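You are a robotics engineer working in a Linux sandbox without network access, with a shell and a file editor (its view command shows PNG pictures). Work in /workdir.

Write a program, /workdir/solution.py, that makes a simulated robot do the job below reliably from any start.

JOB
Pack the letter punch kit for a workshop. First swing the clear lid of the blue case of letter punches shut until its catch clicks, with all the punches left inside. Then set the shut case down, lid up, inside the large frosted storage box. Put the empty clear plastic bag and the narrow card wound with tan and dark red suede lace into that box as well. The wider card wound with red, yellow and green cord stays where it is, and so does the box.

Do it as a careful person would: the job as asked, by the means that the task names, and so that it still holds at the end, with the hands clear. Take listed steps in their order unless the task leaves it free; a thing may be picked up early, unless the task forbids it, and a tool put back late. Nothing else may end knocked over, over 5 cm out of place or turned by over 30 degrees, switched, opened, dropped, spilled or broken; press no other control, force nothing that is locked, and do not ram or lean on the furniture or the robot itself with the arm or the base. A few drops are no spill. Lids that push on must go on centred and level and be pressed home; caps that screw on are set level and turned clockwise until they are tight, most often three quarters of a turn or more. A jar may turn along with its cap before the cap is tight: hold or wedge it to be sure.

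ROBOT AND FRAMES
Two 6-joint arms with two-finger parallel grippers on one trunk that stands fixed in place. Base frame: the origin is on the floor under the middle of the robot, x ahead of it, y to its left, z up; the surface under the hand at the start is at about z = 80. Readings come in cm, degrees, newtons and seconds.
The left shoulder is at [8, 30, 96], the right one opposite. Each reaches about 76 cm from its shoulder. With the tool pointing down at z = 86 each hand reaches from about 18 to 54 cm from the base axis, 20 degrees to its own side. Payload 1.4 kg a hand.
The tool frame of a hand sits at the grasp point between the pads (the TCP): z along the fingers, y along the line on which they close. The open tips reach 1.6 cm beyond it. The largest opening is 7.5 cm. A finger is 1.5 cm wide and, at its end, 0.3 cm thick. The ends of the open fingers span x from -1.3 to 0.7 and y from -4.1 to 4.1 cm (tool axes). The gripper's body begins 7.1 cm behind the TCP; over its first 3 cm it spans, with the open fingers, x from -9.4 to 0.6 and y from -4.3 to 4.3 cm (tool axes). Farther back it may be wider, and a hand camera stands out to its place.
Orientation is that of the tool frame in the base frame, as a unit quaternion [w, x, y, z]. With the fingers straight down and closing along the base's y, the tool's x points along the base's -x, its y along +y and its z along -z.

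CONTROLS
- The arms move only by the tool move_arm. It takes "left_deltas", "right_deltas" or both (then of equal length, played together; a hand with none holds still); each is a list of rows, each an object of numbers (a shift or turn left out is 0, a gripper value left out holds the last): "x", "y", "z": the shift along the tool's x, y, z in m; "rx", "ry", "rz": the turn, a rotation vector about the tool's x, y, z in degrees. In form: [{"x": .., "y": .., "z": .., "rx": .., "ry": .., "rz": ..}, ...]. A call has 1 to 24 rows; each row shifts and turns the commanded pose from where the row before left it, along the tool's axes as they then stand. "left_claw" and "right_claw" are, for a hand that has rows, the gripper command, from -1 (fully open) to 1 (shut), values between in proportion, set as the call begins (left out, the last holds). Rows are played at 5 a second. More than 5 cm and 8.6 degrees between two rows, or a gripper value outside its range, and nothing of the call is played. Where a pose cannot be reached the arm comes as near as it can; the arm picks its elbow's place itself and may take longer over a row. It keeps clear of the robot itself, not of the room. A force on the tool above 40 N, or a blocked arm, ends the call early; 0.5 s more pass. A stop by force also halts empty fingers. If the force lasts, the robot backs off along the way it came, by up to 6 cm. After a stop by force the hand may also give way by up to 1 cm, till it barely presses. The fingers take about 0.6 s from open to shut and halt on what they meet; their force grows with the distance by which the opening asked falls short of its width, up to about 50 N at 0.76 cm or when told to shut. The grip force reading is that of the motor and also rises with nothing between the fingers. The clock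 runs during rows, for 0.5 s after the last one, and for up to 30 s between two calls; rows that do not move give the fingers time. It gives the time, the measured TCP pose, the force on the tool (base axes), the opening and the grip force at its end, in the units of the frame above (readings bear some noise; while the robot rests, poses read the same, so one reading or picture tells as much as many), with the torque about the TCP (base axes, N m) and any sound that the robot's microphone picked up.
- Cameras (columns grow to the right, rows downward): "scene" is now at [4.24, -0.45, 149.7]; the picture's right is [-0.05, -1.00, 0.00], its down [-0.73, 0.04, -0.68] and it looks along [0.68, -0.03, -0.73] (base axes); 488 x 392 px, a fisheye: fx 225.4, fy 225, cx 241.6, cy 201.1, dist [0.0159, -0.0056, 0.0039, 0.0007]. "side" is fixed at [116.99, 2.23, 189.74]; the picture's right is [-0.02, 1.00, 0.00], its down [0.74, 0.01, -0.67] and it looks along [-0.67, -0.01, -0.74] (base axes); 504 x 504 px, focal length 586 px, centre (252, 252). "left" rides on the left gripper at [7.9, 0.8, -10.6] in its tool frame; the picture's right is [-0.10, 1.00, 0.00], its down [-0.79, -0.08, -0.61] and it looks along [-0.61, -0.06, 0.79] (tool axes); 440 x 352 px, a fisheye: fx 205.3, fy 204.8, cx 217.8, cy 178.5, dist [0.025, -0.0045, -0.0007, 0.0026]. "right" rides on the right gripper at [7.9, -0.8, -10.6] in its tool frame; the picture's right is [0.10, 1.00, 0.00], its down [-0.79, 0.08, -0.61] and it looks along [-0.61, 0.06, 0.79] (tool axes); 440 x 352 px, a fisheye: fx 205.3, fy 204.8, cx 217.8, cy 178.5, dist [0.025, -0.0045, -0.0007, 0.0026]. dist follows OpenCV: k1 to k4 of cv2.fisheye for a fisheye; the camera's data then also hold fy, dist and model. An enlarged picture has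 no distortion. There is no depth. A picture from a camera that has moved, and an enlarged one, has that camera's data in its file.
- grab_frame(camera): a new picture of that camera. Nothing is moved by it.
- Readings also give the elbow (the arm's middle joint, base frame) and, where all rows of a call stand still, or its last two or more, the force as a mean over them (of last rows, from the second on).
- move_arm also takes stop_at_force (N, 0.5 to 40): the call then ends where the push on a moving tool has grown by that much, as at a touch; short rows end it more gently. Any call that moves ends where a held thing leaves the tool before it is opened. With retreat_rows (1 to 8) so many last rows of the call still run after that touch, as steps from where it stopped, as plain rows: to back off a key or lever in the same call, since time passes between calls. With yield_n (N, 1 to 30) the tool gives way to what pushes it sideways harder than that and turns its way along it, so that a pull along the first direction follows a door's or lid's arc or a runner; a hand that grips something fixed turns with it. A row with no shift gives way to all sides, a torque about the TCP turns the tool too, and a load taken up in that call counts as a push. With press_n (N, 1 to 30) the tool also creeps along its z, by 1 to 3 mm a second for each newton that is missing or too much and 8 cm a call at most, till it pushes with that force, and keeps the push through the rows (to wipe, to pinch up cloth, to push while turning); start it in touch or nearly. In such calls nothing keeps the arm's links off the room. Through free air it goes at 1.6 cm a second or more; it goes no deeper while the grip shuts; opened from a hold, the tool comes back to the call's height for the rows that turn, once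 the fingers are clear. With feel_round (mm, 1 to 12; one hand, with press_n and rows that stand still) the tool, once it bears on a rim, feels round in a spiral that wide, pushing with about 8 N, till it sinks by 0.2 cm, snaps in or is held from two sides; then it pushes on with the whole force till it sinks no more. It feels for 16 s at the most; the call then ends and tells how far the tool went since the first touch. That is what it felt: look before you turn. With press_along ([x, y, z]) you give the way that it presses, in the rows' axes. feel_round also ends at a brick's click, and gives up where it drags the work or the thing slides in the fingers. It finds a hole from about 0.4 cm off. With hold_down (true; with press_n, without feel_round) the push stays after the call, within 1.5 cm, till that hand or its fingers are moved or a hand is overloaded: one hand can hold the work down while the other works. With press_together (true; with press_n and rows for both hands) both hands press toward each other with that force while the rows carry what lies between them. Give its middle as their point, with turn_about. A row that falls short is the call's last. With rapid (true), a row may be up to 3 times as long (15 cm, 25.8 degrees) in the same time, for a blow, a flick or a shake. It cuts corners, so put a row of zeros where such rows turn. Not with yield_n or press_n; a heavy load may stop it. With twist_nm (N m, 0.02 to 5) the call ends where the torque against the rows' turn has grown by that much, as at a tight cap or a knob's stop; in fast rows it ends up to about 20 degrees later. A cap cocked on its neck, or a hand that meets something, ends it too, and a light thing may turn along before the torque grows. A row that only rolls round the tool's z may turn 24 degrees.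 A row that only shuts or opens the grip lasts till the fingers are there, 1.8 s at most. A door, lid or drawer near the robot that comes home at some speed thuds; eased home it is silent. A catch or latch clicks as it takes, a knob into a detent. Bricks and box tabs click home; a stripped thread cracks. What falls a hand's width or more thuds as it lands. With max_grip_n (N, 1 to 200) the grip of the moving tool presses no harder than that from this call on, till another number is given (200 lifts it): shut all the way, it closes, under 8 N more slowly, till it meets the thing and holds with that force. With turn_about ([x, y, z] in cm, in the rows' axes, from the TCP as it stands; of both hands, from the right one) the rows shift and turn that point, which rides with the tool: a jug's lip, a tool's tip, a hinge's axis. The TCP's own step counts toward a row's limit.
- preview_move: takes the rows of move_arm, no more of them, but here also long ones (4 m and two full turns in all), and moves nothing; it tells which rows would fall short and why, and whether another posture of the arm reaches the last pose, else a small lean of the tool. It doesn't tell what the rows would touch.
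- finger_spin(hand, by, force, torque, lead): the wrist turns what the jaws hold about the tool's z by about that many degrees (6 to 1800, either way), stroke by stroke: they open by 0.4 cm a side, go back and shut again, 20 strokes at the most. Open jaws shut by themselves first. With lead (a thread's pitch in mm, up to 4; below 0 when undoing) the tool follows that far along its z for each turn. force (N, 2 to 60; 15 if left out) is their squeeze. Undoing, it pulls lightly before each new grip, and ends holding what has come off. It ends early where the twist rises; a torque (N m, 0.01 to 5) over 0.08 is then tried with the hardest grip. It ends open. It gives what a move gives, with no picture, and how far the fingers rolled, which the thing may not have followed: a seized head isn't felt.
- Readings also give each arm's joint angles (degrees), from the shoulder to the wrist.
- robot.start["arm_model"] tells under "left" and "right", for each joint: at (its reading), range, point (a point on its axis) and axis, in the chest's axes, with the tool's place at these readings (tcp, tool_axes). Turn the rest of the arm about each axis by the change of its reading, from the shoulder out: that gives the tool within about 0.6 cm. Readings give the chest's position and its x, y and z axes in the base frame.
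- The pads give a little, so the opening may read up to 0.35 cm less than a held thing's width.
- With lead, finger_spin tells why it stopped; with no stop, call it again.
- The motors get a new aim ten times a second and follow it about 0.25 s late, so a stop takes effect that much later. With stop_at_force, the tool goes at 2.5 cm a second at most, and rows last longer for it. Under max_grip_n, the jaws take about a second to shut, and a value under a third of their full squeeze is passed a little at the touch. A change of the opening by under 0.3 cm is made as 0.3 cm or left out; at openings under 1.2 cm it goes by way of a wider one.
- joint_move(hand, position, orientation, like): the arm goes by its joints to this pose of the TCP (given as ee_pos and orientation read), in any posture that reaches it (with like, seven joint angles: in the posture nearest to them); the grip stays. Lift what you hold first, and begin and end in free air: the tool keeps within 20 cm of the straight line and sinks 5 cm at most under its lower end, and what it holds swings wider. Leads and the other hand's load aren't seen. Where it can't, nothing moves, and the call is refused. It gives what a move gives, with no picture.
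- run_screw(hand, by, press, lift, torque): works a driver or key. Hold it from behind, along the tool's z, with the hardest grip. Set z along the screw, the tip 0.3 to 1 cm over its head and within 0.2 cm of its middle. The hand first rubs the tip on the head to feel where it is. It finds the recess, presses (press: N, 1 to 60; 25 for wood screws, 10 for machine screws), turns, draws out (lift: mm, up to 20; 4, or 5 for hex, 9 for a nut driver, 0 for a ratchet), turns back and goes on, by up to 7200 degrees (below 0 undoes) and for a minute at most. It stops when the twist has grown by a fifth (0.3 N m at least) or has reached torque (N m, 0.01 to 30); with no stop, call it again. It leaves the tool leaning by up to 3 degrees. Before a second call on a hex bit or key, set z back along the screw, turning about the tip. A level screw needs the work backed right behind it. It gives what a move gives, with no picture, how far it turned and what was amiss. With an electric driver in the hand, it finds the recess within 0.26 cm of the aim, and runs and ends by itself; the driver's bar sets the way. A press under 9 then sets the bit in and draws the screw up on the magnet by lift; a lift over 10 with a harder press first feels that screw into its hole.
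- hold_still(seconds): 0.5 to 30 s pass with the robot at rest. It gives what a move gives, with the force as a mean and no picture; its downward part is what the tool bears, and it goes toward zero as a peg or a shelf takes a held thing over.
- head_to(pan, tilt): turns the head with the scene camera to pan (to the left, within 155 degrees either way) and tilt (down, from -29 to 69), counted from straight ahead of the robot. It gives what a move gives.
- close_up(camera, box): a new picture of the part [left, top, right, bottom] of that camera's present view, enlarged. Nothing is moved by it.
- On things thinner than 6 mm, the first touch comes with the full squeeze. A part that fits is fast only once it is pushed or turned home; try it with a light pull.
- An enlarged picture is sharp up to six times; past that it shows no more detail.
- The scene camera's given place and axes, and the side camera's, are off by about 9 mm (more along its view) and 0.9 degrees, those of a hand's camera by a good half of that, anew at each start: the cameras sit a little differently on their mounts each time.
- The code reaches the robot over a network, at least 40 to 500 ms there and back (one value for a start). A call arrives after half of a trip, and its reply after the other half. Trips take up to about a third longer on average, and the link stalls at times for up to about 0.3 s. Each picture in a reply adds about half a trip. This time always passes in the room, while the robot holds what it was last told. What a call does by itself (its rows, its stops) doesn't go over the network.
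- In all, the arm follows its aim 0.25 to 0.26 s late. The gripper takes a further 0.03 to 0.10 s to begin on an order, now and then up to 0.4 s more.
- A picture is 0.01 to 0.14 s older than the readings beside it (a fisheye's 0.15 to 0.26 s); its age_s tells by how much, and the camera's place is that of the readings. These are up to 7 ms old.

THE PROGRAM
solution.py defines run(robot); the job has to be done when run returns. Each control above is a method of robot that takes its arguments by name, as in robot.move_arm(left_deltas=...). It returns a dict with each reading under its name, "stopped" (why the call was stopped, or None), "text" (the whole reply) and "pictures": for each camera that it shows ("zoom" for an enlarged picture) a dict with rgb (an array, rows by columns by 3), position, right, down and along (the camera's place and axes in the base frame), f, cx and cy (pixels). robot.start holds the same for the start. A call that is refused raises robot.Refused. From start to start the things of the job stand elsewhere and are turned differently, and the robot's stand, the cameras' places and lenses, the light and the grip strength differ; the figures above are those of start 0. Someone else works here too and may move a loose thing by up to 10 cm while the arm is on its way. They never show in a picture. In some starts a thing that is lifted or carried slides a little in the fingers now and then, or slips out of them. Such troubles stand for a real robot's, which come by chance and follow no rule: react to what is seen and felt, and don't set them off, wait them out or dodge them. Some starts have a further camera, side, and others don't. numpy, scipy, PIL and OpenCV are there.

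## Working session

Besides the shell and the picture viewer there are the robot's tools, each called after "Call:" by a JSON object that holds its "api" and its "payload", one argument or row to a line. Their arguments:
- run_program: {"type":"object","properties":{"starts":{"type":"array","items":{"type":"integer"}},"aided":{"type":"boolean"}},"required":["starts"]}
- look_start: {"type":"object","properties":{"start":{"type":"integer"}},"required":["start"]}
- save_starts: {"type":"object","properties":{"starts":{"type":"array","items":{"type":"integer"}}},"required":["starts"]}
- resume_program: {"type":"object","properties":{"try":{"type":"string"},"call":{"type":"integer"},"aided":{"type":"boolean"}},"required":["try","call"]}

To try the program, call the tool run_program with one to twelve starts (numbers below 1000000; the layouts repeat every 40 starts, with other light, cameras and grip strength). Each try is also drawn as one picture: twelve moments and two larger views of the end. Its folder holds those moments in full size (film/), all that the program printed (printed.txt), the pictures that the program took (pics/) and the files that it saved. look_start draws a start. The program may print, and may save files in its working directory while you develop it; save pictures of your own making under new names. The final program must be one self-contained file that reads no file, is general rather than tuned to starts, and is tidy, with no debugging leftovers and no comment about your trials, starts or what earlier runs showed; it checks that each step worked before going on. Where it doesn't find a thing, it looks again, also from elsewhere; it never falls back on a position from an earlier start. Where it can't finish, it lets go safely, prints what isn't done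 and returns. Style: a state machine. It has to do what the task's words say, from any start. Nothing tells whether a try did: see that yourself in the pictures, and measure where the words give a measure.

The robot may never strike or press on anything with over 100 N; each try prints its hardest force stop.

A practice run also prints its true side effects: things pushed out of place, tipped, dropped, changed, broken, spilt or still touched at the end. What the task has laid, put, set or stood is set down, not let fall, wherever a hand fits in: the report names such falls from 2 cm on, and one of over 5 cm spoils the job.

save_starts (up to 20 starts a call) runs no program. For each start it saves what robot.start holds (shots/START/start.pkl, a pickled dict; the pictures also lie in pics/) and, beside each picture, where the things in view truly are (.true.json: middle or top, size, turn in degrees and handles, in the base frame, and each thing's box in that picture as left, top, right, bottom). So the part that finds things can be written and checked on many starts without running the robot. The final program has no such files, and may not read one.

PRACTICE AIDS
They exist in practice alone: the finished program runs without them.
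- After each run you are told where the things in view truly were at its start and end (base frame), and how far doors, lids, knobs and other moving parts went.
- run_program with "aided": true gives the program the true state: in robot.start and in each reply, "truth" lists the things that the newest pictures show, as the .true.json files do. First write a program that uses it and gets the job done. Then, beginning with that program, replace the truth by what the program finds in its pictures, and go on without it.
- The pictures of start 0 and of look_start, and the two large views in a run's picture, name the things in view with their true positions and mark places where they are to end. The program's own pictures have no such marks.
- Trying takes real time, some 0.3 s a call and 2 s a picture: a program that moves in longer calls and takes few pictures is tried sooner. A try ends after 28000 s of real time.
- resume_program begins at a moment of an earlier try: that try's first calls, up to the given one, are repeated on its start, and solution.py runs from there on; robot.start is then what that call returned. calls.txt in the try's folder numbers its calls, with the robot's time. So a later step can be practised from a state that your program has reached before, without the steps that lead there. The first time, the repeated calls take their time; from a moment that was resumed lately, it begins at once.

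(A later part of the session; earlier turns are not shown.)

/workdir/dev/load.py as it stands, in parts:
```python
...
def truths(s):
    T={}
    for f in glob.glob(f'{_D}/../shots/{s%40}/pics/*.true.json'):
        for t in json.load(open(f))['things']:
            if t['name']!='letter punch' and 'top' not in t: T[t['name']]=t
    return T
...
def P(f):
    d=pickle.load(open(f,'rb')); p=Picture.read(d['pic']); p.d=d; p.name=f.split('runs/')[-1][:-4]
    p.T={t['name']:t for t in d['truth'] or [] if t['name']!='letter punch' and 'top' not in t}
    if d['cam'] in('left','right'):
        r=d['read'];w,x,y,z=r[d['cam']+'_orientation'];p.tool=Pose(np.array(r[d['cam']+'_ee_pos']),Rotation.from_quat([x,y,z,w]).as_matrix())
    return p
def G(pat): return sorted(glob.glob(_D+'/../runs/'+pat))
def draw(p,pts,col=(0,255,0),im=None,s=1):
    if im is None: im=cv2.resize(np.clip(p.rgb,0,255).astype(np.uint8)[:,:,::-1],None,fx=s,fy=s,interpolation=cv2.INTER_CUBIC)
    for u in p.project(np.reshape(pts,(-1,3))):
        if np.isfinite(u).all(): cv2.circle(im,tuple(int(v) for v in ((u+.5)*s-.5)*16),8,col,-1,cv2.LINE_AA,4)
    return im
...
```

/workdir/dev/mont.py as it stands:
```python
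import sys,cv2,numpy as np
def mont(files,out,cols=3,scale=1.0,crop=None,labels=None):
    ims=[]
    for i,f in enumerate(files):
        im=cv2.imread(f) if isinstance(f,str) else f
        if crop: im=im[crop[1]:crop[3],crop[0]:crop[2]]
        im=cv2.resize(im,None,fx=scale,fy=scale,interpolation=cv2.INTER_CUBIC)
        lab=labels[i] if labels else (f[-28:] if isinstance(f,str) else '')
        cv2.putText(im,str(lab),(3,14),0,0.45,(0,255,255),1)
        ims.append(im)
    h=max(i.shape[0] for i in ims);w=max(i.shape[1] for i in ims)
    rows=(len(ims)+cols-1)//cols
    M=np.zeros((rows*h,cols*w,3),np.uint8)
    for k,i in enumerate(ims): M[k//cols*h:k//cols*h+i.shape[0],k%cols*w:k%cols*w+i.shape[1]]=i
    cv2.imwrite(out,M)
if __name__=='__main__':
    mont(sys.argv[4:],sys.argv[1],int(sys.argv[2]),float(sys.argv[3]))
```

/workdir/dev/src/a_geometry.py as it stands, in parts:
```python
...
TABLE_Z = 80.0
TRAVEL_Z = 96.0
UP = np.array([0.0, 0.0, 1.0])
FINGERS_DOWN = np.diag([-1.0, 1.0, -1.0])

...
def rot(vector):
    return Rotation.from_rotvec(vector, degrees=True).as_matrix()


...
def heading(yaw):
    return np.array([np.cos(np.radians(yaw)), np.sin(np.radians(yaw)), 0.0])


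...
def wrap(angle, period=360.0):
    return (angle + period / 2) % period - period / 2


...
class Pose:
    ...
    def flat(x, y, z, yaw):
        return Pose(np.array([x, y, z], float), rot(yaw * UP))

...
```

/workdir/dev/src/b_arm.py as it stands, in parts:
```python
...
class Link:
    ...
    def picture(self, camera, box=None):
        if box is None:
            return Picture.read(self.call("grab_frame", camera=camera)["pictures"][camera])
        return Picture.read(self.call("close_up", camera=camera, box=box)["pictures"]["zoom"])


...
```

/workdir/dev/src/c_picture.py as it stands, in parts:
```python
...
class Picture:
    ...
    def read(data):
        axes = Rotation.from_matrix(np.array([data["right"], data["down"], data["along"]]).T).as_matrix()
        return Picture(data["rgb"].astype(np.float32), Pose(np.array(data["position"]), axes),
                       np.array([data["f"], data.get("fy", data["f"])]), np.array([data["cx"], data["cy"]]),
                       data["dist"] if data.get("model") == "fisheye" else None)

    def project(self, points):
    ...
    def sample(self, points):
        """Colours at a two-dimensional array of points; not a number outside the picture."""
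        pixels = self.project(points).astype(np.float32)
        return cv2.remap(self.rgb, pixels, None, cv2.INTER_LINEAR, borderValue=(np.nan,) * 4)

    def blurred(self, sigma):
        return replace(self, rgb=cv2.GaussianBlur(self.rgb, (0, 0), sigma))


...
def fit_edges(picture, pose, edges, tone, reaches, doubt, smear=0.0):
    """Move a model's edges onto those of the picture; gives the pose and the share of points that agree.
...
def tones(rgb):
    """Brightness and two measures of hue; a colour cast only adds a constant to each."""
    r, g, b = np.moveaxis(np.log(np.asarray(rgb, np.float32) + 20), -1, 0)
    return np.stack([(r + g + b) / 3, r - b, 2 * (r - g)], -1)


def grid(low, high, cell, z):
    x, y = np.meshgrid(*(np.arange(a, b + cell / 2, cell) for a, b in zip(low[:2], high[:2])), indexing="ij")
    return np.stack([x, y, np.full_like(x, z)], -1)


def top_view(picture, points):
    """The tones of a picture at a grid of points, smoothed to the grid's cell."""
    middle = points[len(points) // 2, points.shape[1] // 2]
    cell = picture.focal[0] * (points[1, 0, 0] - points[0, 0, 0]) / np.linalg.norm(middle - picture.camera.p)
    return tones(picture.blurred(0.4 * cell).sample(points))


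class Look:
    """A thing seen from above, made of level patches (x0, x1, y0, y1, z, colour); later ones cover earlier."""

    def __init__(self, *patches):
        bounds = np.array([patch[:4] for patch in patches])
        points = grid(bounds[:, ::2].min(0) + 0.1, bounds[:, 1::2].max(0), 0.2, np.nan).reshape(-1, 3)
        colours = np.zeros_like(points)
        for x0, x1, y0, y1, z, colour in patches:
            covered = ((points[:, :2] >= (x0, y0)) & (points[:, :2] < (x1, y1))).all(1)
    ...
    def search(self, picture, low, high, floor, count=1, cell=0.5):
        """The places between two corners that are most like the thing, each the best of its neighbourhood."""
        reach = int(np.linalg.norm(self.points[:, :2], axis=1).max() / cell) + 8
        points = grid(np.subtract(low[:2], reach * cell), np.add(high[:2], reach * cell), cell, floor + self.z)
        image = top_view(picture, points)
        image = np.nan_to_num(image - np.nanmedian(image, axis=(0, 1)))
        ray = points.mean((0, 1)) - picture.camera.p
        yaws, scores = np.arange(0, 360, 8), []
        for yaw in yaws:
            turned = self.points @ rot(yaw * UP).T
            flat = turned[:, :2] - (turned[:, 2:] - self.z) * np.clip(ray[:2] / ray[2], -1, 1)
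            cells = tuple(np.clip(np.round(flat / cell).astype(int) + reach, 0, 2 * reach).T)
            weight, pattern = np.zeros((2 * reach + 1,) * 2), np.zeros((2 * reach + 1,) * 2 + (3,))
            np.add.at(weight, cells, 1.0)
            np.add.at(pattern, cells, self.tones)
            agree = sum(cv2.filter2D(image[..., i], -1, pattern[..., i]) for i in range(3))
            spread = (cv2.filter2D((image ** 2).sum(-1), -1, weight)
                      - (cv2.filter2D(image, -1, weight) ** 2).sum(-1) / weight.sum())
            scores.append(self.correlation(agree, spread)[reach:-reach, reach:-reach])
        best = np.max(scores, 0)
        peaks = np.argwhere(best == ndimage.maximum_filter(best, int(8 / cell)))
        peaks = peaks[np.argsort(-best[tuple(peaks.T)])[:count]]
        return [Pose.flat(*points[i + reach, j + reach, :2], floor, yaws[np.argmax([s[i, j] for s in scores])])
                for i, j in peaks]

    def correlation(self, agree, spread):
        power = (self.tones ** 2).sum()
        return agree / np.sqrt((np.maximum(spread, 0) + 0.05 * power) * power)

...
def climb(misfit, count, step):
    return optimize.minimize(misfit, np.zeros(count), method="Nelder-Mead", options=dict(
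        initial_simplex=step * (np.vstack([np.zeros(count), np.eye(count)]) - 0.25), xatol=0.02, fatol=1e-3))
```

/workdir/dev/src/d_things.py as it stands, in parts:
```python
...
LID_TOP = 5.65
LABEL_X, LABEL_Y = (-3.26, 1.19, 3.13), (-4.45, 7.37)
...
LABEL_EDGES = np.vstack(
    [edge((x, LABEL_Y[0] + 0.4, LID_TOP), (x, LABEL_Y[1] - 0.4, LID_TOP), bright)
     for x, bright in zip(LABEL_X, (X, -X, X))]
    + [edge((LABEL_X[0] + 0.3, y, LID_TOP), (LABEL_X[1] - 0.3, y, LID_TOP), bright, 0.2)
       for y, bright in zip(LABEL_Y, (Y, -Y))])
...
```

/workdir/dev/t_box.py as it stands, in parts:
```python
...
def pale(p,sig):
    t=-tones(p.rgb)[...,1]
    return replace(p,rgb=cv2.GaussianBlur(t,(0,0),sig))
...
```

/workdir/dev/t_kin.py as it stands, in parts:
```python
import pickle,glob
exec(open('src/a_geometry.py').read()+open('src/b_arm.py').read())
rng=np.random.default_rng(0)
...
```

View /workdir/view/a.png

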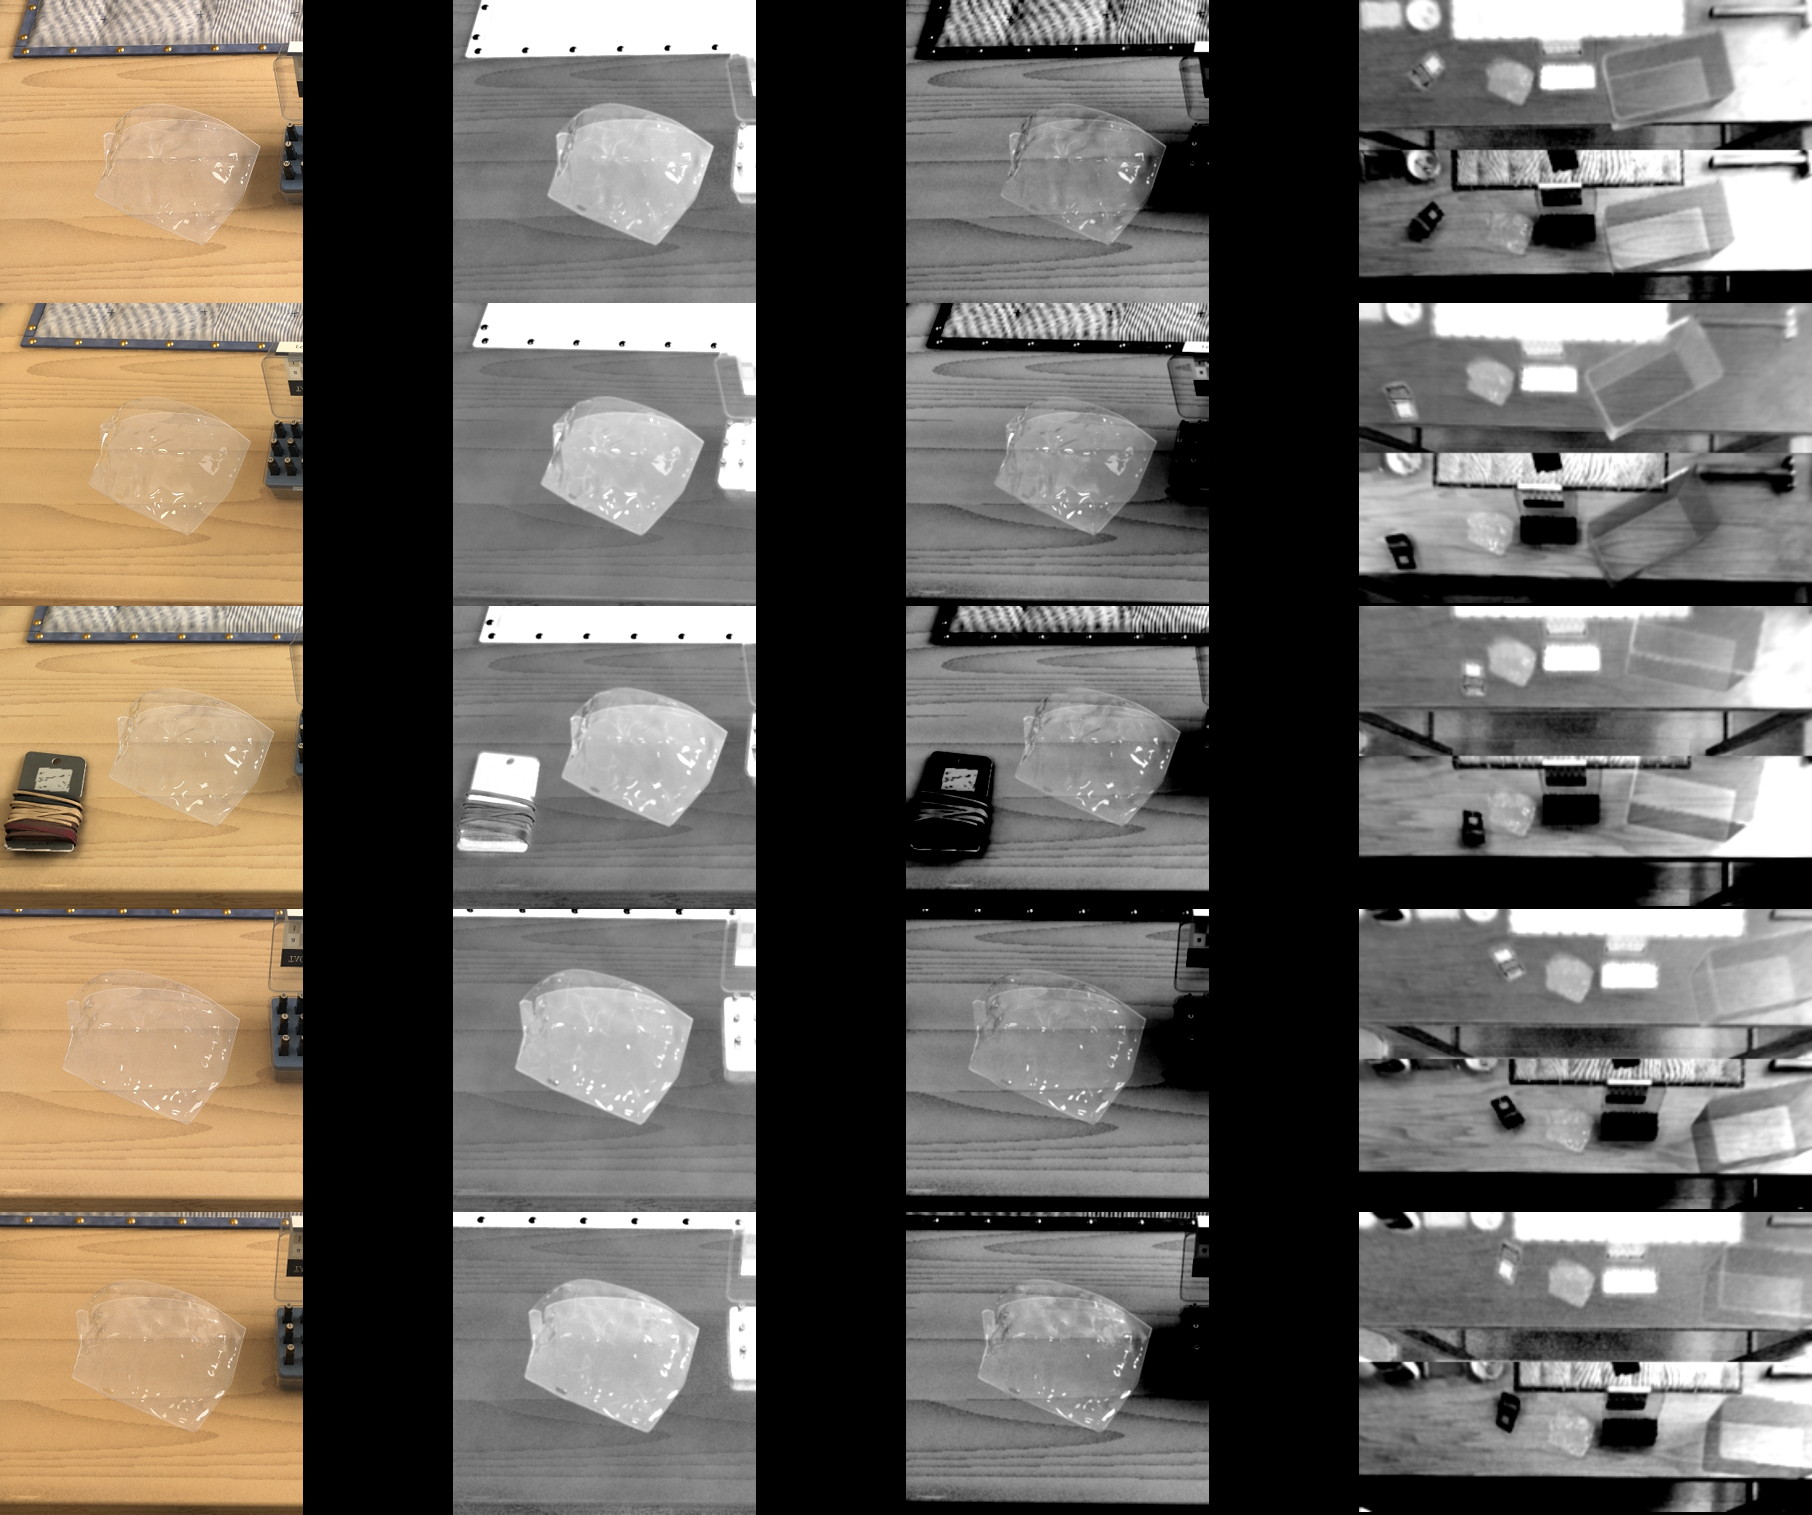

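```bash
cd /workdir/dev; cat >> src/d_things.py <<'EOF'


def label_pose(picture, case):
    """The pose of the shut case in all six freedoms, and the share of the label's edges that is seen."""
    middle = np.array([0.0, np.mean(LABEL_Y), LID_TOP])
    edges = LABEL_EDGES - [middle, np.zeros(3), np.zeros(3)]
    pose, agreement = fit_edges(picture, case @ Pose(middle), edges, whiteness,
                                (1.0, 0.7, 0.4, 0.2, 0.15), (1, 1, 1, 4, 4, 4))
    return agreement, pose @ Pose(-middle)


class BoxOutline:
    """The frosted box in a picture: its walls darken what is behind them; its rim and bottom edge are pale."""

    RIM = np.array([8.7, 16.35, 10.25])
    BOTTOM = np.array([8.02, 15.55, 0.15])

    def __init__(self, picture, near, width):
        self.width = width
        blur = 0.25 * width * picture.focal[0] / np.linalg.norm(near - picture.camera.p)
        self.picture = replace(picture, rgb=tones(picture.rgb)).blurred(max(blur, 0.6))
        rows = []
        for across, along in ((0, 1), (1, 0)):
            for side in (1, -1):
                for share in np.linspace(-1, 1, int(self.BOTTOM[along] / (1.6 * width ** 2)) + 1):
                    place = np.ones(3)
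                    place[across], place[along] = side, share * (1 - 2 / self.BOTTOM[along])
                    outward, wall = side * np.eye(3)[across], (self.RIM - self.BOTTOM) * place
                    rows += [(self.RIM * place, outward, -wall), (self.BOTTOM * place, outward, wall)]
        self.lines = np.array(rows).transpose(1, 0, 2)

    def scores(self, places, R):
        offsets, outward, wall = self.lines @ R.T
        points = places[:, None] + offsets
        ray = points - self.picture.camera.p
        wall_side = (wall * outward).sum(-1) - wall[:, 2] * (ray * outward).sum(-1) / ray[..., 2]
        inner, middle, outer = (self.picture.sample(points + k * self.width * outward) for k in (-1, 0, 1))
        darker, paler, _ = np.moveaxis(inner - outer, -1, 0)
        step = np.tanh(darker / 0.04) * np.clip(wall_side / (1.5 * self.width), -1, 1)
        ridge = np.tanh((((inner + outer) / 2 - middle)[..., 1] - 0.3 * np.abs(paler)) / 0.03)
        faint = np.exp(-(darker / 0.4) ** 2 - (paler / 0.2) ** 2)
        return np.nan_to_num((step + ridge) * faint).mean(-1) / 2

    def search(self, low, high, yaws, count=1):
        points = grid(low, high, self.width, TABLE_Z)
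        scores = [self.scores(points.reshape(-1, 3), rot(yaw * UP)).reshape(points.shape[:2]) for yaw in yaws]
        return [Pose.flat(*points[cell], yaws[turn]) for cell, turn in peaks(scores, 5, count)]

    def refine(self, pose, tilts):
        """The score and the pose that fits best; the distance, and the slope if tilts, are left free."""
        ray = pose.p + 5 * UP - self.picture.camera.p

        def moved(change):
            turn = np.r_[change[4:] if tilts else (0, 0), change[3]]
            return pose.moved(np.r_[change[:2], 0] + 2 * change[2] * ray / ray[2], 4 * turn)

        def misfit(change):
            return 0.005 * (change[2:] ** 2).sum() - self.scores(moved(change).p[None], moved(change).R)[0]

        fit = climb(misfit, 6 if tilts else 4, 0.5)
        return -float(fit.fun), moved(fit.x)


def find_bag(picture, low, high, floor, allowed=None):
    """The score and place of the patch that is paler, but not much brighter or darker, than all around it."""
    cell, reach = 0.5, 20
    points = grid(np.subtract(low[:2], reach * cell), np.add(high[:2], reach * cell), cell, floor + 1.5)
    image = top_view(picture, points)
    core = ndimage.median_filter(np.nan_to_num(image, nan=9.0), (9, 9, 1))
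    ring = [np.round(18.5 * heading(yaw)[:2]).astype(int) for yaw in range(0, 360, 15)]
    around = np.array([np.roll(image, -offset, (0, 1)) for offset in ring])
    darker, paler, _ = np.moveaxis(around - core, -1, 0)
    votes = np.nan_to_num(np.tanh(paler / 0.08) * np.exp(-(darker / 0.25) ** 2 - (paler / 0.5) ** 4))
    scores = ndimage.gaussian_filter(votes.mean(0), 1.5)
    if allowed is not None:
        scores *= allowed(points)
    (cell, _), = peaks([scores[reach:-reach, reach:-reach]], 5, 1)
    cell = tuple(np.add(cell, reach))
    contrast = np.nan_to_num(np.nanmedian(paler[(..., *cell)]))
    alike = (np.abs(image - core[cell])[..., :2] < (0.25, max(0.5 * contrast, 0.02))).all(-1)
    place = points[cell]
    for _ in range(4):
        patch = alike & (np.linalg.norm(points - place, axis=-1) < 7.5)
        place = points[patch].mean(0) if patch.any() else place
    return float(scores[cell]), Pose.flat(*place[:2], floor, 0.0)


def bare_top(picture):
    """A test of whether points lie well inside the bare wood of the table."""
    cell = 0.5
    points = grid(BENCH_LOW, BENCH_HIGH, cell, TABLE_Z)
    image = top_view(picture, points)
    wood = np.nanmedian(image[(np.abs(points[..., :2] - (42, 10)) < (9, 30)).all(-1)], axis=0)
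    bare = ndimage.binary_closing((np.abs(image - wood) < (0.25, 0.11, 0.12)).all(-1), iterations=2)
    room = cell * ndimage.distance_transform_edt(bare)

    def is_bare(places):
        return ndimage.map_coordinates(room, ((places[:, :2] - BENCH_LOW) / cell).T, order=0) > 2.0

    return is_bare
EOF
python3 - <<'EOF'
s=open('src/c_picture.py').read()
old=s[s.index("        best = np.max(scores, 0)\n"):s.index("    def correlation")]
s=s.replace(old,"""        points = points[reach:-reach, reach:-reach]
        return [Pose.flat(*points[place][:2], floor, yaws[turn]) for place, turn in peaks(scores, 16, count)]

""")
s=s.replace('''class Look:''','''def peaks(scores, spacing, count):
    """The best cells of a stack of score maps, each the best of its neighbourhood, with their layers."""
    best, layers = np.max(scores, 0), np.argmax(scores, 0)
    cells = np.argwhere(best == ndimage.maximum_filter(best, spacing))
    cells = cells[np.argsort(-best[tuple(cells.T)])[:count]]
    return [(tuple(cell), layers[tuple(cell)]) for cell in cells]


class Look:''')
open('src/c_picture.py','w').write(s)
s=open('src/a_geometry.py').read()
s=s.replace("TRAVEL_Z = 96.0\n","TRAVEL_Z = 96.0\nBENCH_LOW, BENCH_HIGH = (20.0, -70.0), (66.0, 70.0)\n")
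open('src/a_geometry.py','w').write(s)
EOF
cat > t_box5.py <<'EOF'
from load import *
ims=[]
for d in G('010_*')+G('009_*'):
    T=truths(int(d.split('start')[-1]));t=T['frosted storage box'];q=Pose.flat(*t['centre'][:2],80,wrap(t['yaw']+90,180))
    f=P(glob.glob(d+'/p010_*')[0]);z=P(glob.glob(d+'/p015_*')[0]);t0=time.time()
    c=BoxOutline(f,np.array([42,0,85]),1.2).search((27,-66),(60,66),np.arange(-90,90,5),3)
    out=[]
    for g in c[:2]:
        g2,=BoxOutline(z,g.p,0.8).search(g.p-3.2,g.p+3.2,g.yaw+np.arange(-6,7,2))
        s,p=BoxOutline(z,g.p,0.55).refine(g2,False);out.append((round(s,2),(p.p-q.p).round(1).tolist(),round(wrap(p.yaw-q.yaw,180),1)))
        if len(out)==1: pp=p
    B=BoxOutline(z,g.p,0.55)
    ims.append(draw(z,pp(B.lines[0]))[60:430])
    sb,b=find_bag(f,(26,-60),(60,62),80);tb=np.array(T['clear cord bag']['centre'])
    sb2,b2=find_bag(f,(26,-60),(60,62),80,lambda P:np.linalg.norm(P-tb,axis=-1)>9)
    zb=P(glob.glob(d+'/p016_*')[0]);sb3,b3=find_bag(zb,b.p-3,b.p+3,80)
    print(f.name[:12],out,'| bag',round(sb,2),(b.p-tb)[:2].round(1),round(sb2,2),b2.p[:2].round(),'zoom',round(sb3,2),(b3.p-tb)[:2].round(1),round(time.time()-t0,1))
mont(ims[:12],'../view/a.png',4,0.95,labels=['']*24)
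EOF
python3 t_box5.py
```

```text
010_start1/p [(0.43, [-0.7, 0.6, 0.1], 0.5), (0.3, [-1.7, 3.3, 0.8], 0.1)] | bag 0.8 [-1.4 -0.7] 0.58 [46. 46.] zoom 0.78 [-1.5 -0.6] 2.9
010_start10/ [(0.54, [0.3, 0.7, 1.3], 0.1), (-0.0, [6.7, 50.0, -0.0], 88.0)] | bag 0.79 [ 1.3 -0.6] 0.56 [ 49. -49.] zoom 0.79 [ 1.1 -0.4] 2.3
010_start11/ [(0.53, [0.1, -0.0, 0.9], -0.2), (0.34, [1.0, 2.6, 0.9], -0.2)] | bag 0.79 [ 0.3 -1.1] 0.54 [ 26. -36.] zoom 0.79 [ 0.3 -1.4] 2.4
010_start13/ [(0.57, [-0.4, 1.2, 1.3], -0.0), (0.34, [-0.3, 7.0, 1.1], -0.1)] | bag 0.79 [0.4 0.3] 0.59 [59. 56.] zoom 0.77 [0.2 0.1] 2.4
010_start14/ [(0.55, [-2.1, 1.3, 0.8], -1.3), (0.34, [-2.8, 2.9, 0.7], -1.3)] | bag 0.78 [-0.4  0.3] 0.56 [ 47. -36.] zoom 0.76 [-0.5  0. ] 2.6
010_start2/p [(0.64, [-0.0, 0.4, 2.0], 0.8), (0.36, [-0.3, 4.4, 2.4], 0.6)] | bag 0.78 [ 0.8 -1. ] 0.48 [64. 49.] zoom 0.77 [ 0.5 -1.2] 2.7
010_start21/ [(0.49, [-0.6, -0.2, 2.6], -0.6), (0.11, [-16.1, 2.6, 0.5], -0.1)] | bag 0.75 [ 1.6 -1.3] 0.51 [ 41. -60.] zoom 0.74 [ 1.5 -1.5] 2.6
010_start22/ [(0.47, [0.9, 2.7, 1.0], -0.4), (-0.0, [8.0, 93.2, -0.0], -8.0)] | bag 0.81 [2.3 1.1] 0.48 [ 43. -60.] zoom 0.8 [2.2 0.9] 2.8
010_start23/ [(0.59, [-0.8, 0.3, 2.1], 1.7), (0.26, [-1.7, 9.4, 2.0], 1.8)] | bag 0.8 [-0.7 -0.7] 0.57 [63. 55.] zoom 0.79 [-0.8 -0.9] 3.0
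010_start3/p [(0.47, [1.2, 2.6, -0.4], -0.0), (0.24, [0.3, -1.9, 0.3], -1.0)] | bag 0.8 [1.5 0.5] 0.5 [ 24. -35.] zoom 0.79 [1.4 0.6] 2.9
010_start4/p [(0.7, [-0.0, 1.7, -0.3], -0.7), (0.32, [-2.4, 9.2, -0.4], -0.6)] | bag 0.81 [0.7 0.5] 0.43 [ 59. -27.] zoom 0.8 [0.5 0.4] 2.5
010_start6/p [(0.57, [-1.7, 0.5, 1.8], -0.1), (0.27, [4.4, 8.8, 0.9], -0.7)] | bag 0.77 [-0.  -0.4] 0.5 [64. 39.] zoom 0.8 [-0.2 -0.6] 2.4
009_start0/p [(0.51, [-1.2, 0.4, 1.8], -0.2), (0.22, [-0.2, 14.3, 1.6], -1.0)] | bag 0.81 [0.6 0.1] 0.51 [ 35. -58.] zoom 0.77 [0.4 0.2] 2.8
```

```bash
cd /workdir/dev; git mv 2>/dev/null; mv src/f_job.py src/g_job.py; cat > src/f_eyes.py <<'EOF'


# ---------------------------------------------------------------- looking

def corners(pose, half, height):
    return pose([(x, y, z) for x in (-half[0], half[0]) for y in (-half[1], half[1]) for z in (0, height)])


def levelled(pose, pivot):
    """A pose seen from a hand, turned about the grasp point so that the hand's own lean drops out."""
    axis = np.cross(pose.R[:, 2], UP)
    turn = rot(pose.slope * axis / max(np.linalg.norm(axis), 1e-9))
    return Pose(pivot + turn @ (pose.p - pivot), turn @ pose.R)


def seated(pose, camera, floor):
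    """A pose slid along the line of sight till it stands on the floor."""
    ray = pose.p + 5 * UP - camera.p
    return pose.moved(ray * (floor - pose.p[2]) / ray[2])


class Eyes:
    def __init__(self, link):
        self.link = link
        self.mounts = {}
        self.lenses = {}

    def calibrate(self, hand):
        """Find how the hand's camera truly sits, from the outline of the open fingers."""
        lens = Picture.read(self.link.robot.start["pictures"][hand.side])
        picture = self.link.picture(hand.side, self.window(replace(lens, camera=NOMINAL), FINGER_EDGES[:, 0]))

    @staticmethod
    def window(picture, points):
        pixels = picture.project(points)
        size = picture.rgb.shape[1::-1]
        low = np.clip(pixels.min(0), 0, np.subtract(size, 24))
        high = np.clip(pixels.max(0), low + 24, size)
        return [int(value) for value in (*low, *high)]
EOF
python3 - <<'EOF'
import pickle
s=pickle.load(open('/workdir/shots/0/start.pkl','rb'));print(s.keys());print({k:(v if k!='rgb' else v.shape) for k,v in s['pictures']['left'].items()})
import glob
for f in sorted(glob.glob('/workdir/runs/010_start3/p00[56]*')):
    d=pickle.load(open(f,'rb'));print({k:(v if k!='rgb' else v.shape) for k,v in d['pic'].items()})
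EOF
cat ../runs/009_start0/log.txt | cut -c1-230 | head -60
```

```text
dict_keys(['stopped', 'text', 'clock', 'left_ee_pos', 'left_orientation', 'left_ft_force', 'left_moment', 'left_width', 'left_finger_force', 'left_joint angles', 'left_elbow', 'right_ee_pos', 'right_orientation', 'right_ft_force', 'right_moment', 'right_width', 'right_finger_force', 'right_joint angles', 'right_elbow', 'chest position', 'chest axes', 'head pan, tilt', 'pictures', 'arm_model'])
{'position': array([31.7 , 30.87, 99.33]), 'right': array([0.1073, 0.9943, 0.0066]), 'down': array([ 0.7875, -0.089 ,  0.6098]), 'along': array([ 0.6068, -0.0602, -0.7925]), 'f': 205.3, 'cx': 217.8, 'cy': 178.5, 'fy': 204.8, 'dist': array([ 0.025 , -0.0045, -0.0007,  0.0026]), 'model': 'fisheye', 'age_s': 0.232, 'rgb': (352, 440, 3)}
{'position': array([  3.87,  46.09, 109.55]), 'right': array([-0.9998,  0.0224,  0.0015]), 'down': array([0.0186, 0.7908, 0.6118]), 'along': array([ 0.0125,  0.6117, -0.791 ]), 'f': 205.3, 'cx': 217.8, 'cy': 178.5, 'fy': 204.8, 'dist': array([ 0.025 , -0.0045, -0.0007,  0.0026]), 'model': 'fisheye', 'age_s': 0.2, 'rgb': (352, 440, 3)}
{'position': array([  3.87,  46.09, 109.55]), 'right': array([-0.9998,  0.0224,  0.0015]), 'down': array([0.0185, 0.7908, 0.6118]), 'along': array([ 0.0125,  0.6117, -0.791 ]), 'f': 390.8, 'cx': 214.1, 'cy': 263.3, 'age_s': 0.193, 'rgb': (440, 440, 3)}
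== PREPARE
[1] t=1.4 left rows=4 p=[39.62, 29.99, 95.29] lag=[-0.06  0.03 -0.71] [0.1 1.  0. ] dq=[-0.   0.9  0.6 -0.4  0.1  0. ] F=[1.7, -0.3, -0.5] w=7.49 g=0.1  
[2] t=5.7 left rows=18 p=[4.01, 53.71, 98.95] lag=[ 0.1  -0.19 -0.05] [-0.   0.2 -0.2] dq=[ 0.3 -0.5  0.6 -0.3  0.1  0.1] F=[0.6, -2.4, -2.7] w=7.49 g=0.1  
[3] t=7.2 right rows=4 p=[39.65, -30.06, 95.51] lag=[-0.27  0.   -0.49] [0. 1. 0.] dq=[ 0.   0.4  0.6 -0.1  0.1 -0.1] F=[-1.1, 0.6, -2.6] w=7.49 g=0.1  
[4] t=11.5 right rows=18 p=[3.94, -54.1, 99.14] lag=[ 0.03 -0.18  0.14] [-0.2  0.3  0.2] dq=[ 0.2  0.1 -0.5 -0.   0.2  0.1] F=[0.8, 0.7, -1.3] w=7.49 g=0.1  
== SURVEY
TRUTH {'punch case lid': ([49.1, 5.0, 85.7], None, None, 105.0, None), 'letter punch case': ([42.3, 5.0, 81.4], -90.0, 0, None, None), 'clear cord bag': ([42.5, 24.0, 81.2], None, None, None, 84.6), 'frosted storage box': ([37.9, 
== SHUT_LID
[18] t=19.0 left rows=6 p=[3.99, 53.76, 98.99] lag=[ 0.08 -0.14 -0.01] [ 0.1  0.1 -0.1] dq=[ 0.2 -0.5  0.5 -0.3  0.1  0.2] F=[0.3, -3.8, -1.7] w=0.0 g=36.6  
[19] t=22.7 left rows=15 p=[29.83, 33.29, 98.81] lag=[ 0.08 -0.14 -0.19] [-0.4  0.2  0. ] dq=[ 0.1  0.3  0.1 -0.2 -0.3  0.1] F=[-1.5, 0.4, -1.7] w=0.0 g=35.7  
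[20] t=26.6 left rows=15 p=[53.69, 8.22, 96.21] lag=[-0.31 -0.01  0.21] [-0.1  0.2  0. ] dq=[ 0.1 -1.1  1.6 -0.4 -0.2  0.1] F=[-5.6, 4.3, -1.9] w=0.0 g=35.8  
  seen case [42.5  5.  80. ] 0 moved [0. 0. 0.]
[22] t=28.7 left rows=6 p=[54.06, 8.04, 86.57] lag=[ 0.06 -0.19  0.47] [-0.4 -0.5 -0. ] dq=[ 0.1 -0.5  0.  -0.2 -0.1  0.1] F=[1.4, -0.8, 1.0] w=0.0 g=35.8  
[23] t=32.2 left rows=14 p=[40.82, 8.21, 88.36] lag=[ 0.02 -0.02 -0.44] [-0.1  0.7 -0.4] dq=[-0.1  0.8 -0.2 -0.1 -0.5 -0.4] F=[5.4, -2.3, 0.7] w=0.0 g=36.2  
[24] t=34.5 left rows=8 p=[40.83, 8.17, 87.17] lag=[ 0.03 -0.06  0.77] [-0.5 -0.2 -0.3] dq=[-0.1 -0.8 -0.5  0.9 -0.5 -0.3] F=[2.7, -0.6, 3.3] w=0.0 g=35.9  ['heard: click']
[25] t=36.0 left rows=4 p=[40.7, 8.14, 95.25] lag=[-0.1  -0.09 -0.75] [ 0.1  0.9 -0.4] dq=[ 0.1  0.8  0.6 -0.6 -0.4 -0.2] F=[-2.3, 3.4, -2.7] w=0.0 g=36.1  
== SURVEY
[26] t=39.5 left rows=14 p=[29.04, 36.38, 98.93] lag=[-0.07  0.09 -0.07] [ 0.5  0.1 -0.1] dq=[ 0.1 -0.2  0.4 -0.2  0.5 -0. ] F=[-0.3, -0.6, 0.0] w=0.0 g=36.5  
[27] t=43.0 left rows=14 p=[4.11, 53.86, 99.07] lag=[ 0.2  -0.04  0.07] [ 0.2  0.2 -0.5] dq=[ 0.6 -0.3  0.1  0.   0.2  0.1] F=[1.0, -2.1, -1.6] w=0.0 g=36.3  
TRUTH {'punch case lid': ([42.5, 5.0, 84.7], None, None, -0.0, None), 'letter punch case': ([42.3, 5.0, 81.4], -90.0, 0, None, None), 'clear cord bag': ([42.5, 24.0, 81.2], None, None, None, 84.6), 'frosted storage box': ([37.9, -
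== PLAN
== APPROACH case right src [42.5  5.  80. ] 0 tgt [ 38.2 -18.3  80.3] -3 box tilt 15
[32] t=47.0 right rows=6 p=[3.87, -54.05, 99.09] lag=[-0.04 -0.13  0.09] [-0.2  0.2  0.1] dq=[ 0.1  0.1 -0.3  0.1  0.2  0.1] F=[0.4, -0.6, 0.2] w=7.49 g=0.0  
[33] t=51.1 right rows=16 p=[29.78, -29.79, 98.91] lag=[-0.08 -0.08 -0.09] [ 0.1 -0.1 -0.5] dq=[-0.3 -0.3  0.4 -0.2 -0.1  0.2] F=[1.2, -0.9, 0.9] w=7.49 g=0.0  
[34] t=55.0 right rows=16 p=[42.68, 4.83, 96.54] lag=[ 0.18 -0.17  0.54] [ 0.3 -0.5 -0.6] dq=[-0.2 -0.3 -0.6  0.3  0.4  0.5] F=[-9.1, -10.4, -5.2] w=7.49 g=0.1  
  seen case [42.5  5.  80. ] 0 moved [0. 0. 0.]
[36] t=57.2 right rows=5 p=[42.69, 4.79, 89.42] lag=[ 0.19 -0.21  0.07] [-0.2  0.  -0.2] dq=[-0.3  0.3 -0.6  0.5  0.2 -0. ] F=[-4.9, -3.9, -1.0] w=7.49 g=0.0  
[37] t=58.7 right rows=4 p=[42.44, 5.02, 87.98] lag=[ 0.13 -0.19 -0.5 ] [-0.7  0.4 -0.3] dq=[-0.2  1.4 -1.4  0.9  0.2 -0. ] F=[5.5, 4.8, 0.9] w=7.49 g=0.1  
[38] t=60.0 right rows=3 p=[42.41, 5.03, 88.24] lag=[ 0.04 -0.16 -0.81] [-0.6  0.5 -0.3] dq=[-0.2  0.9  0.1 -0.2  0.2  0.1] F=[6.7, 6.0, 0.3] w=7.49 g=0.1  
[39] t=61.3 right rows=3 p=[42.45, 4.97, 88.48] lag=[-0.01 -0.19 -0.88] [-0.6  0.6 -0.2] dq=[-0.1  0.5  1.  -0.7  0.1  0.2] F=[-1.7, 0.0, -2.3] w=7.49 g=0.2  
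  seen case [42.5  5.  80. ] 0 moved [0. 0. 0.]
== GRASP
[41] t=63.1 right rows=4 p=[42.55, 5.05, 88.05] lag=[ 0.04 -0.14 -0.45] [-0.4  0.5 -0.3] dq=[-0.2  0.6 -0.1  0.1  0.   0.2] F=[-0.6, 0.0, -1.4] w=7.49 g=0.1  
[42] t=64.6 right rows=4 p=[42.54, 5.11, 87.65] lag=[ 0.08 -0.03  0.45] [ 0.2 -0.1 -0.3] dq=[-0.1 -0.1 -0.7  0.7 -0.1  0.1] F=[6.4, 7.0, 4.3] w=7.49 g=0.0  
[43] t=66.1 right rows=4 p=[42.53, 5.09, 87.55] lag=[0.11 0.06 2.11] [ 1.  -1.  -0.2] dq=[-0.1 -1.9 -1.1  1.6 -0.   0.2] F=[4.5, 3.5, 7.9] w=7.49 g=0.0  
== RECOVER
[44] t=68.0 right rows=6 p=[42.53, 5.09, 87.55] lag=[0.11 0.06 2.11] [ 1.  -1.  -0.2] dq=[-0.1 -1.9 -1.1  1.6 -0.   0.2] F=[4.4, 3.4, 7.1] w=7.49 g=0.0  
[45] t=70.0 right rows=7 p=[42.55, 4.99, 95.12] lag=[ 0.13 -0.04 -0.88] [-0.8  0.7 -0.1] dq=[-0.1  1.3 -0.5  0.3  0.1 -0.1] F=[10.9, 10.0, 4.2] w=7.49 g=0.0  
== SURVEY
[46] t=73.9 right rows=16 p=[29.88, -29.57, 98.89] lag=[ 0.02  0.11 -0.11] [-0.2  0.3  0.5] dq=[ 0.4  0.3 -0.  -0.   0.2 -0.1] F=[-0.9, -0.1, -1.0] w=7.49 g=0.1  
[47] t=77.8 right rows=16 p=[3.98, -54.12, 99.05] lag=[ 0.07 -0.2   0.05] [0.2 0.2 0.1] dq=[ 0.3  0.5 -0.6  0.2  0.2  0.3] F=[-0.4, -2.5, 0.7] w=7.49 g=0.1  
TRUTH {'punch case lid': ([42.5, 5.0, 84.7], None, None, -0.0, None), 'letter punch case': ([42.3, 5.0, 81.4], -90.0, 0, None, None), 'clear cord bag': ([42.5, 24.0, 81.2], None, None, None, 84.6), 'frosted storage box': ([37.9, -
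== PLAN
== APPROACH case right src [42.5  5.  80. ] 0 tgt [ 38.2 -18.3  80.3] -3 box tilt 15
[53] t=82.1 right rows=6 p=[3.98, -54.11, 99.04] lag=[ 0.07 -0.19  0.04] [0.2 0.2 0.1] dq=[ 0.3  0.5 -0.6  0.2  0.2  0.3] F=[0.5, -2.3, 1.2] w=7.49 g=0.0  
[54] t=86.0 right rows=16 p=[29.79, -29.84, 99.08] lag=[-0.07 -0.13  0.08] [ 0.2 -0.1 -0.5] dq=[-0.5 -0.3  0.1  0.1 -0.2  0.1] F=[-2.3, -0.5, -0.6] w=7.49 g=0.0  
[55] t=89.9 right rows=16 p=[42.9, 4.85, 96.44] lag=[ 0.4  -0.15  0.44] [ 0.3 -0.7 -0.9] dq=[-0.3 -0.1 -0.8  0.1  0.6  0.6] F=[-7.9, -7.6, -3.3] w=7.49 g=0.0  
  seen case [42.5  5.  80. ] 0 moved [0. 0. 0.]
[57] t=91.9 right rows=5 p=[42.59, 4.7, 89.39] lag=[ 0.09 -0.3   0.04] [-0.4  0.1 -0.5] dq=[-0.3 -0.3  0.4  0.1  0.2  0.2] F=[3.0, 3.9, 1.3] w=7.49 g=0.0  
[58] t=93.4 right rows=4 p=[42.86, 5.17, 89.33] lag=[ 0.45 -0.13  0.82] [ 0.5 -0.5 -0.5] dq=[-0.4  0.2 -2.2  1.3  0.1  0.1] F=[0.4, 0.8, 2.5] w=7.49 g=0.1  
[59] t=94.9 right rows=4 p=[42.34, 4.93, 87.55] lag=[ 0.29 -0.2  -0.18] [-0.1  0.1 -0.3] dq=[-0.4  0.4 -0.4  0.1 -0.1 -0.1] F=[1.1, -0.4, -0.4] w=7.49 g=0.2  
[60] t=96.4 right rows=4 p=[42.4, 5.05, 88.5] lag=[ 0.19 -0.15 -0.23] [-0.2  0.2 -0.2] dq=[-0.3  0.7 -0.8  0.3 -0.1 -0.1] F=[3.6, 2.9, -0.3] w=7.49 g=0.2  
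[61] t=97.8 right rows=3 p=[42.53, 5.1, 88.93] lag=[ 0.22 -0.05  0.15] [-0.  -0.1 -0.1] dq=[-0.2  0.8 -1.7  1.  -0.  -0.1] F=[7.9, 6.8, 2.0] w=7.49 g=0.1  
  seen case [42.5  5.  80. ] 0 moved [0. 0. 0.]
[63] t=99.3 right rows=3 p=[42.43, 4.92, 88.07] lag=[ 0.15 -0.13 -0.33] [-0.4  0.2  0. ] dq=[-0.3  0.8 -0.8  0.5  0.  -0.2] F=[3.9, 3.3, 0.1] w=7.49 g=0.1  
[64] t=100.6 right rows=3 p=[42.59, 5.08, 88.72] lag=[ 0.24 -0.05 -0.16] [-0.2  0.2 -0.1] dq=[-0.1  1.  -1.6  0.7  0.   0. ] F=[3.1, 3.4, 1.3] w=7.49 g=0.0  
[65] t=101.9 right rows=3 p=[42.4, 4.89, 88.19] lag=[ 0.14 -0.16 -0.52] [-0.5  0.6 -0.3] dq=[-0.3  1.2 -1.   0.6 -0.   0.1] F=[4.9, 5.8, 1.4] w=7.49 g=0.0  
[66] t=103.2 right rows=3 p=[42.54, 4.99, 88.63] lag=[ 0.18 -0.17 -0.44] [-0.4  0.5 -0.2] dq=[-0.3  1.2 -1.2  0.8  0.  -0.1] F=[7.3, 5.9, 0.6] w=7.49 g=0.1  
== GRASP
[67] t=104.7 right rows=4 p=[42.34, 4.89, 87.64] lag=[ 0.02 -0.28 -0.54] [-0.8  0.8  0. ] dq=[-0.3  1.2 -0.9  0.9  0.  -0.3] F=[7.8, 6.5, 1.3] w=7.49 g=0.1  
```

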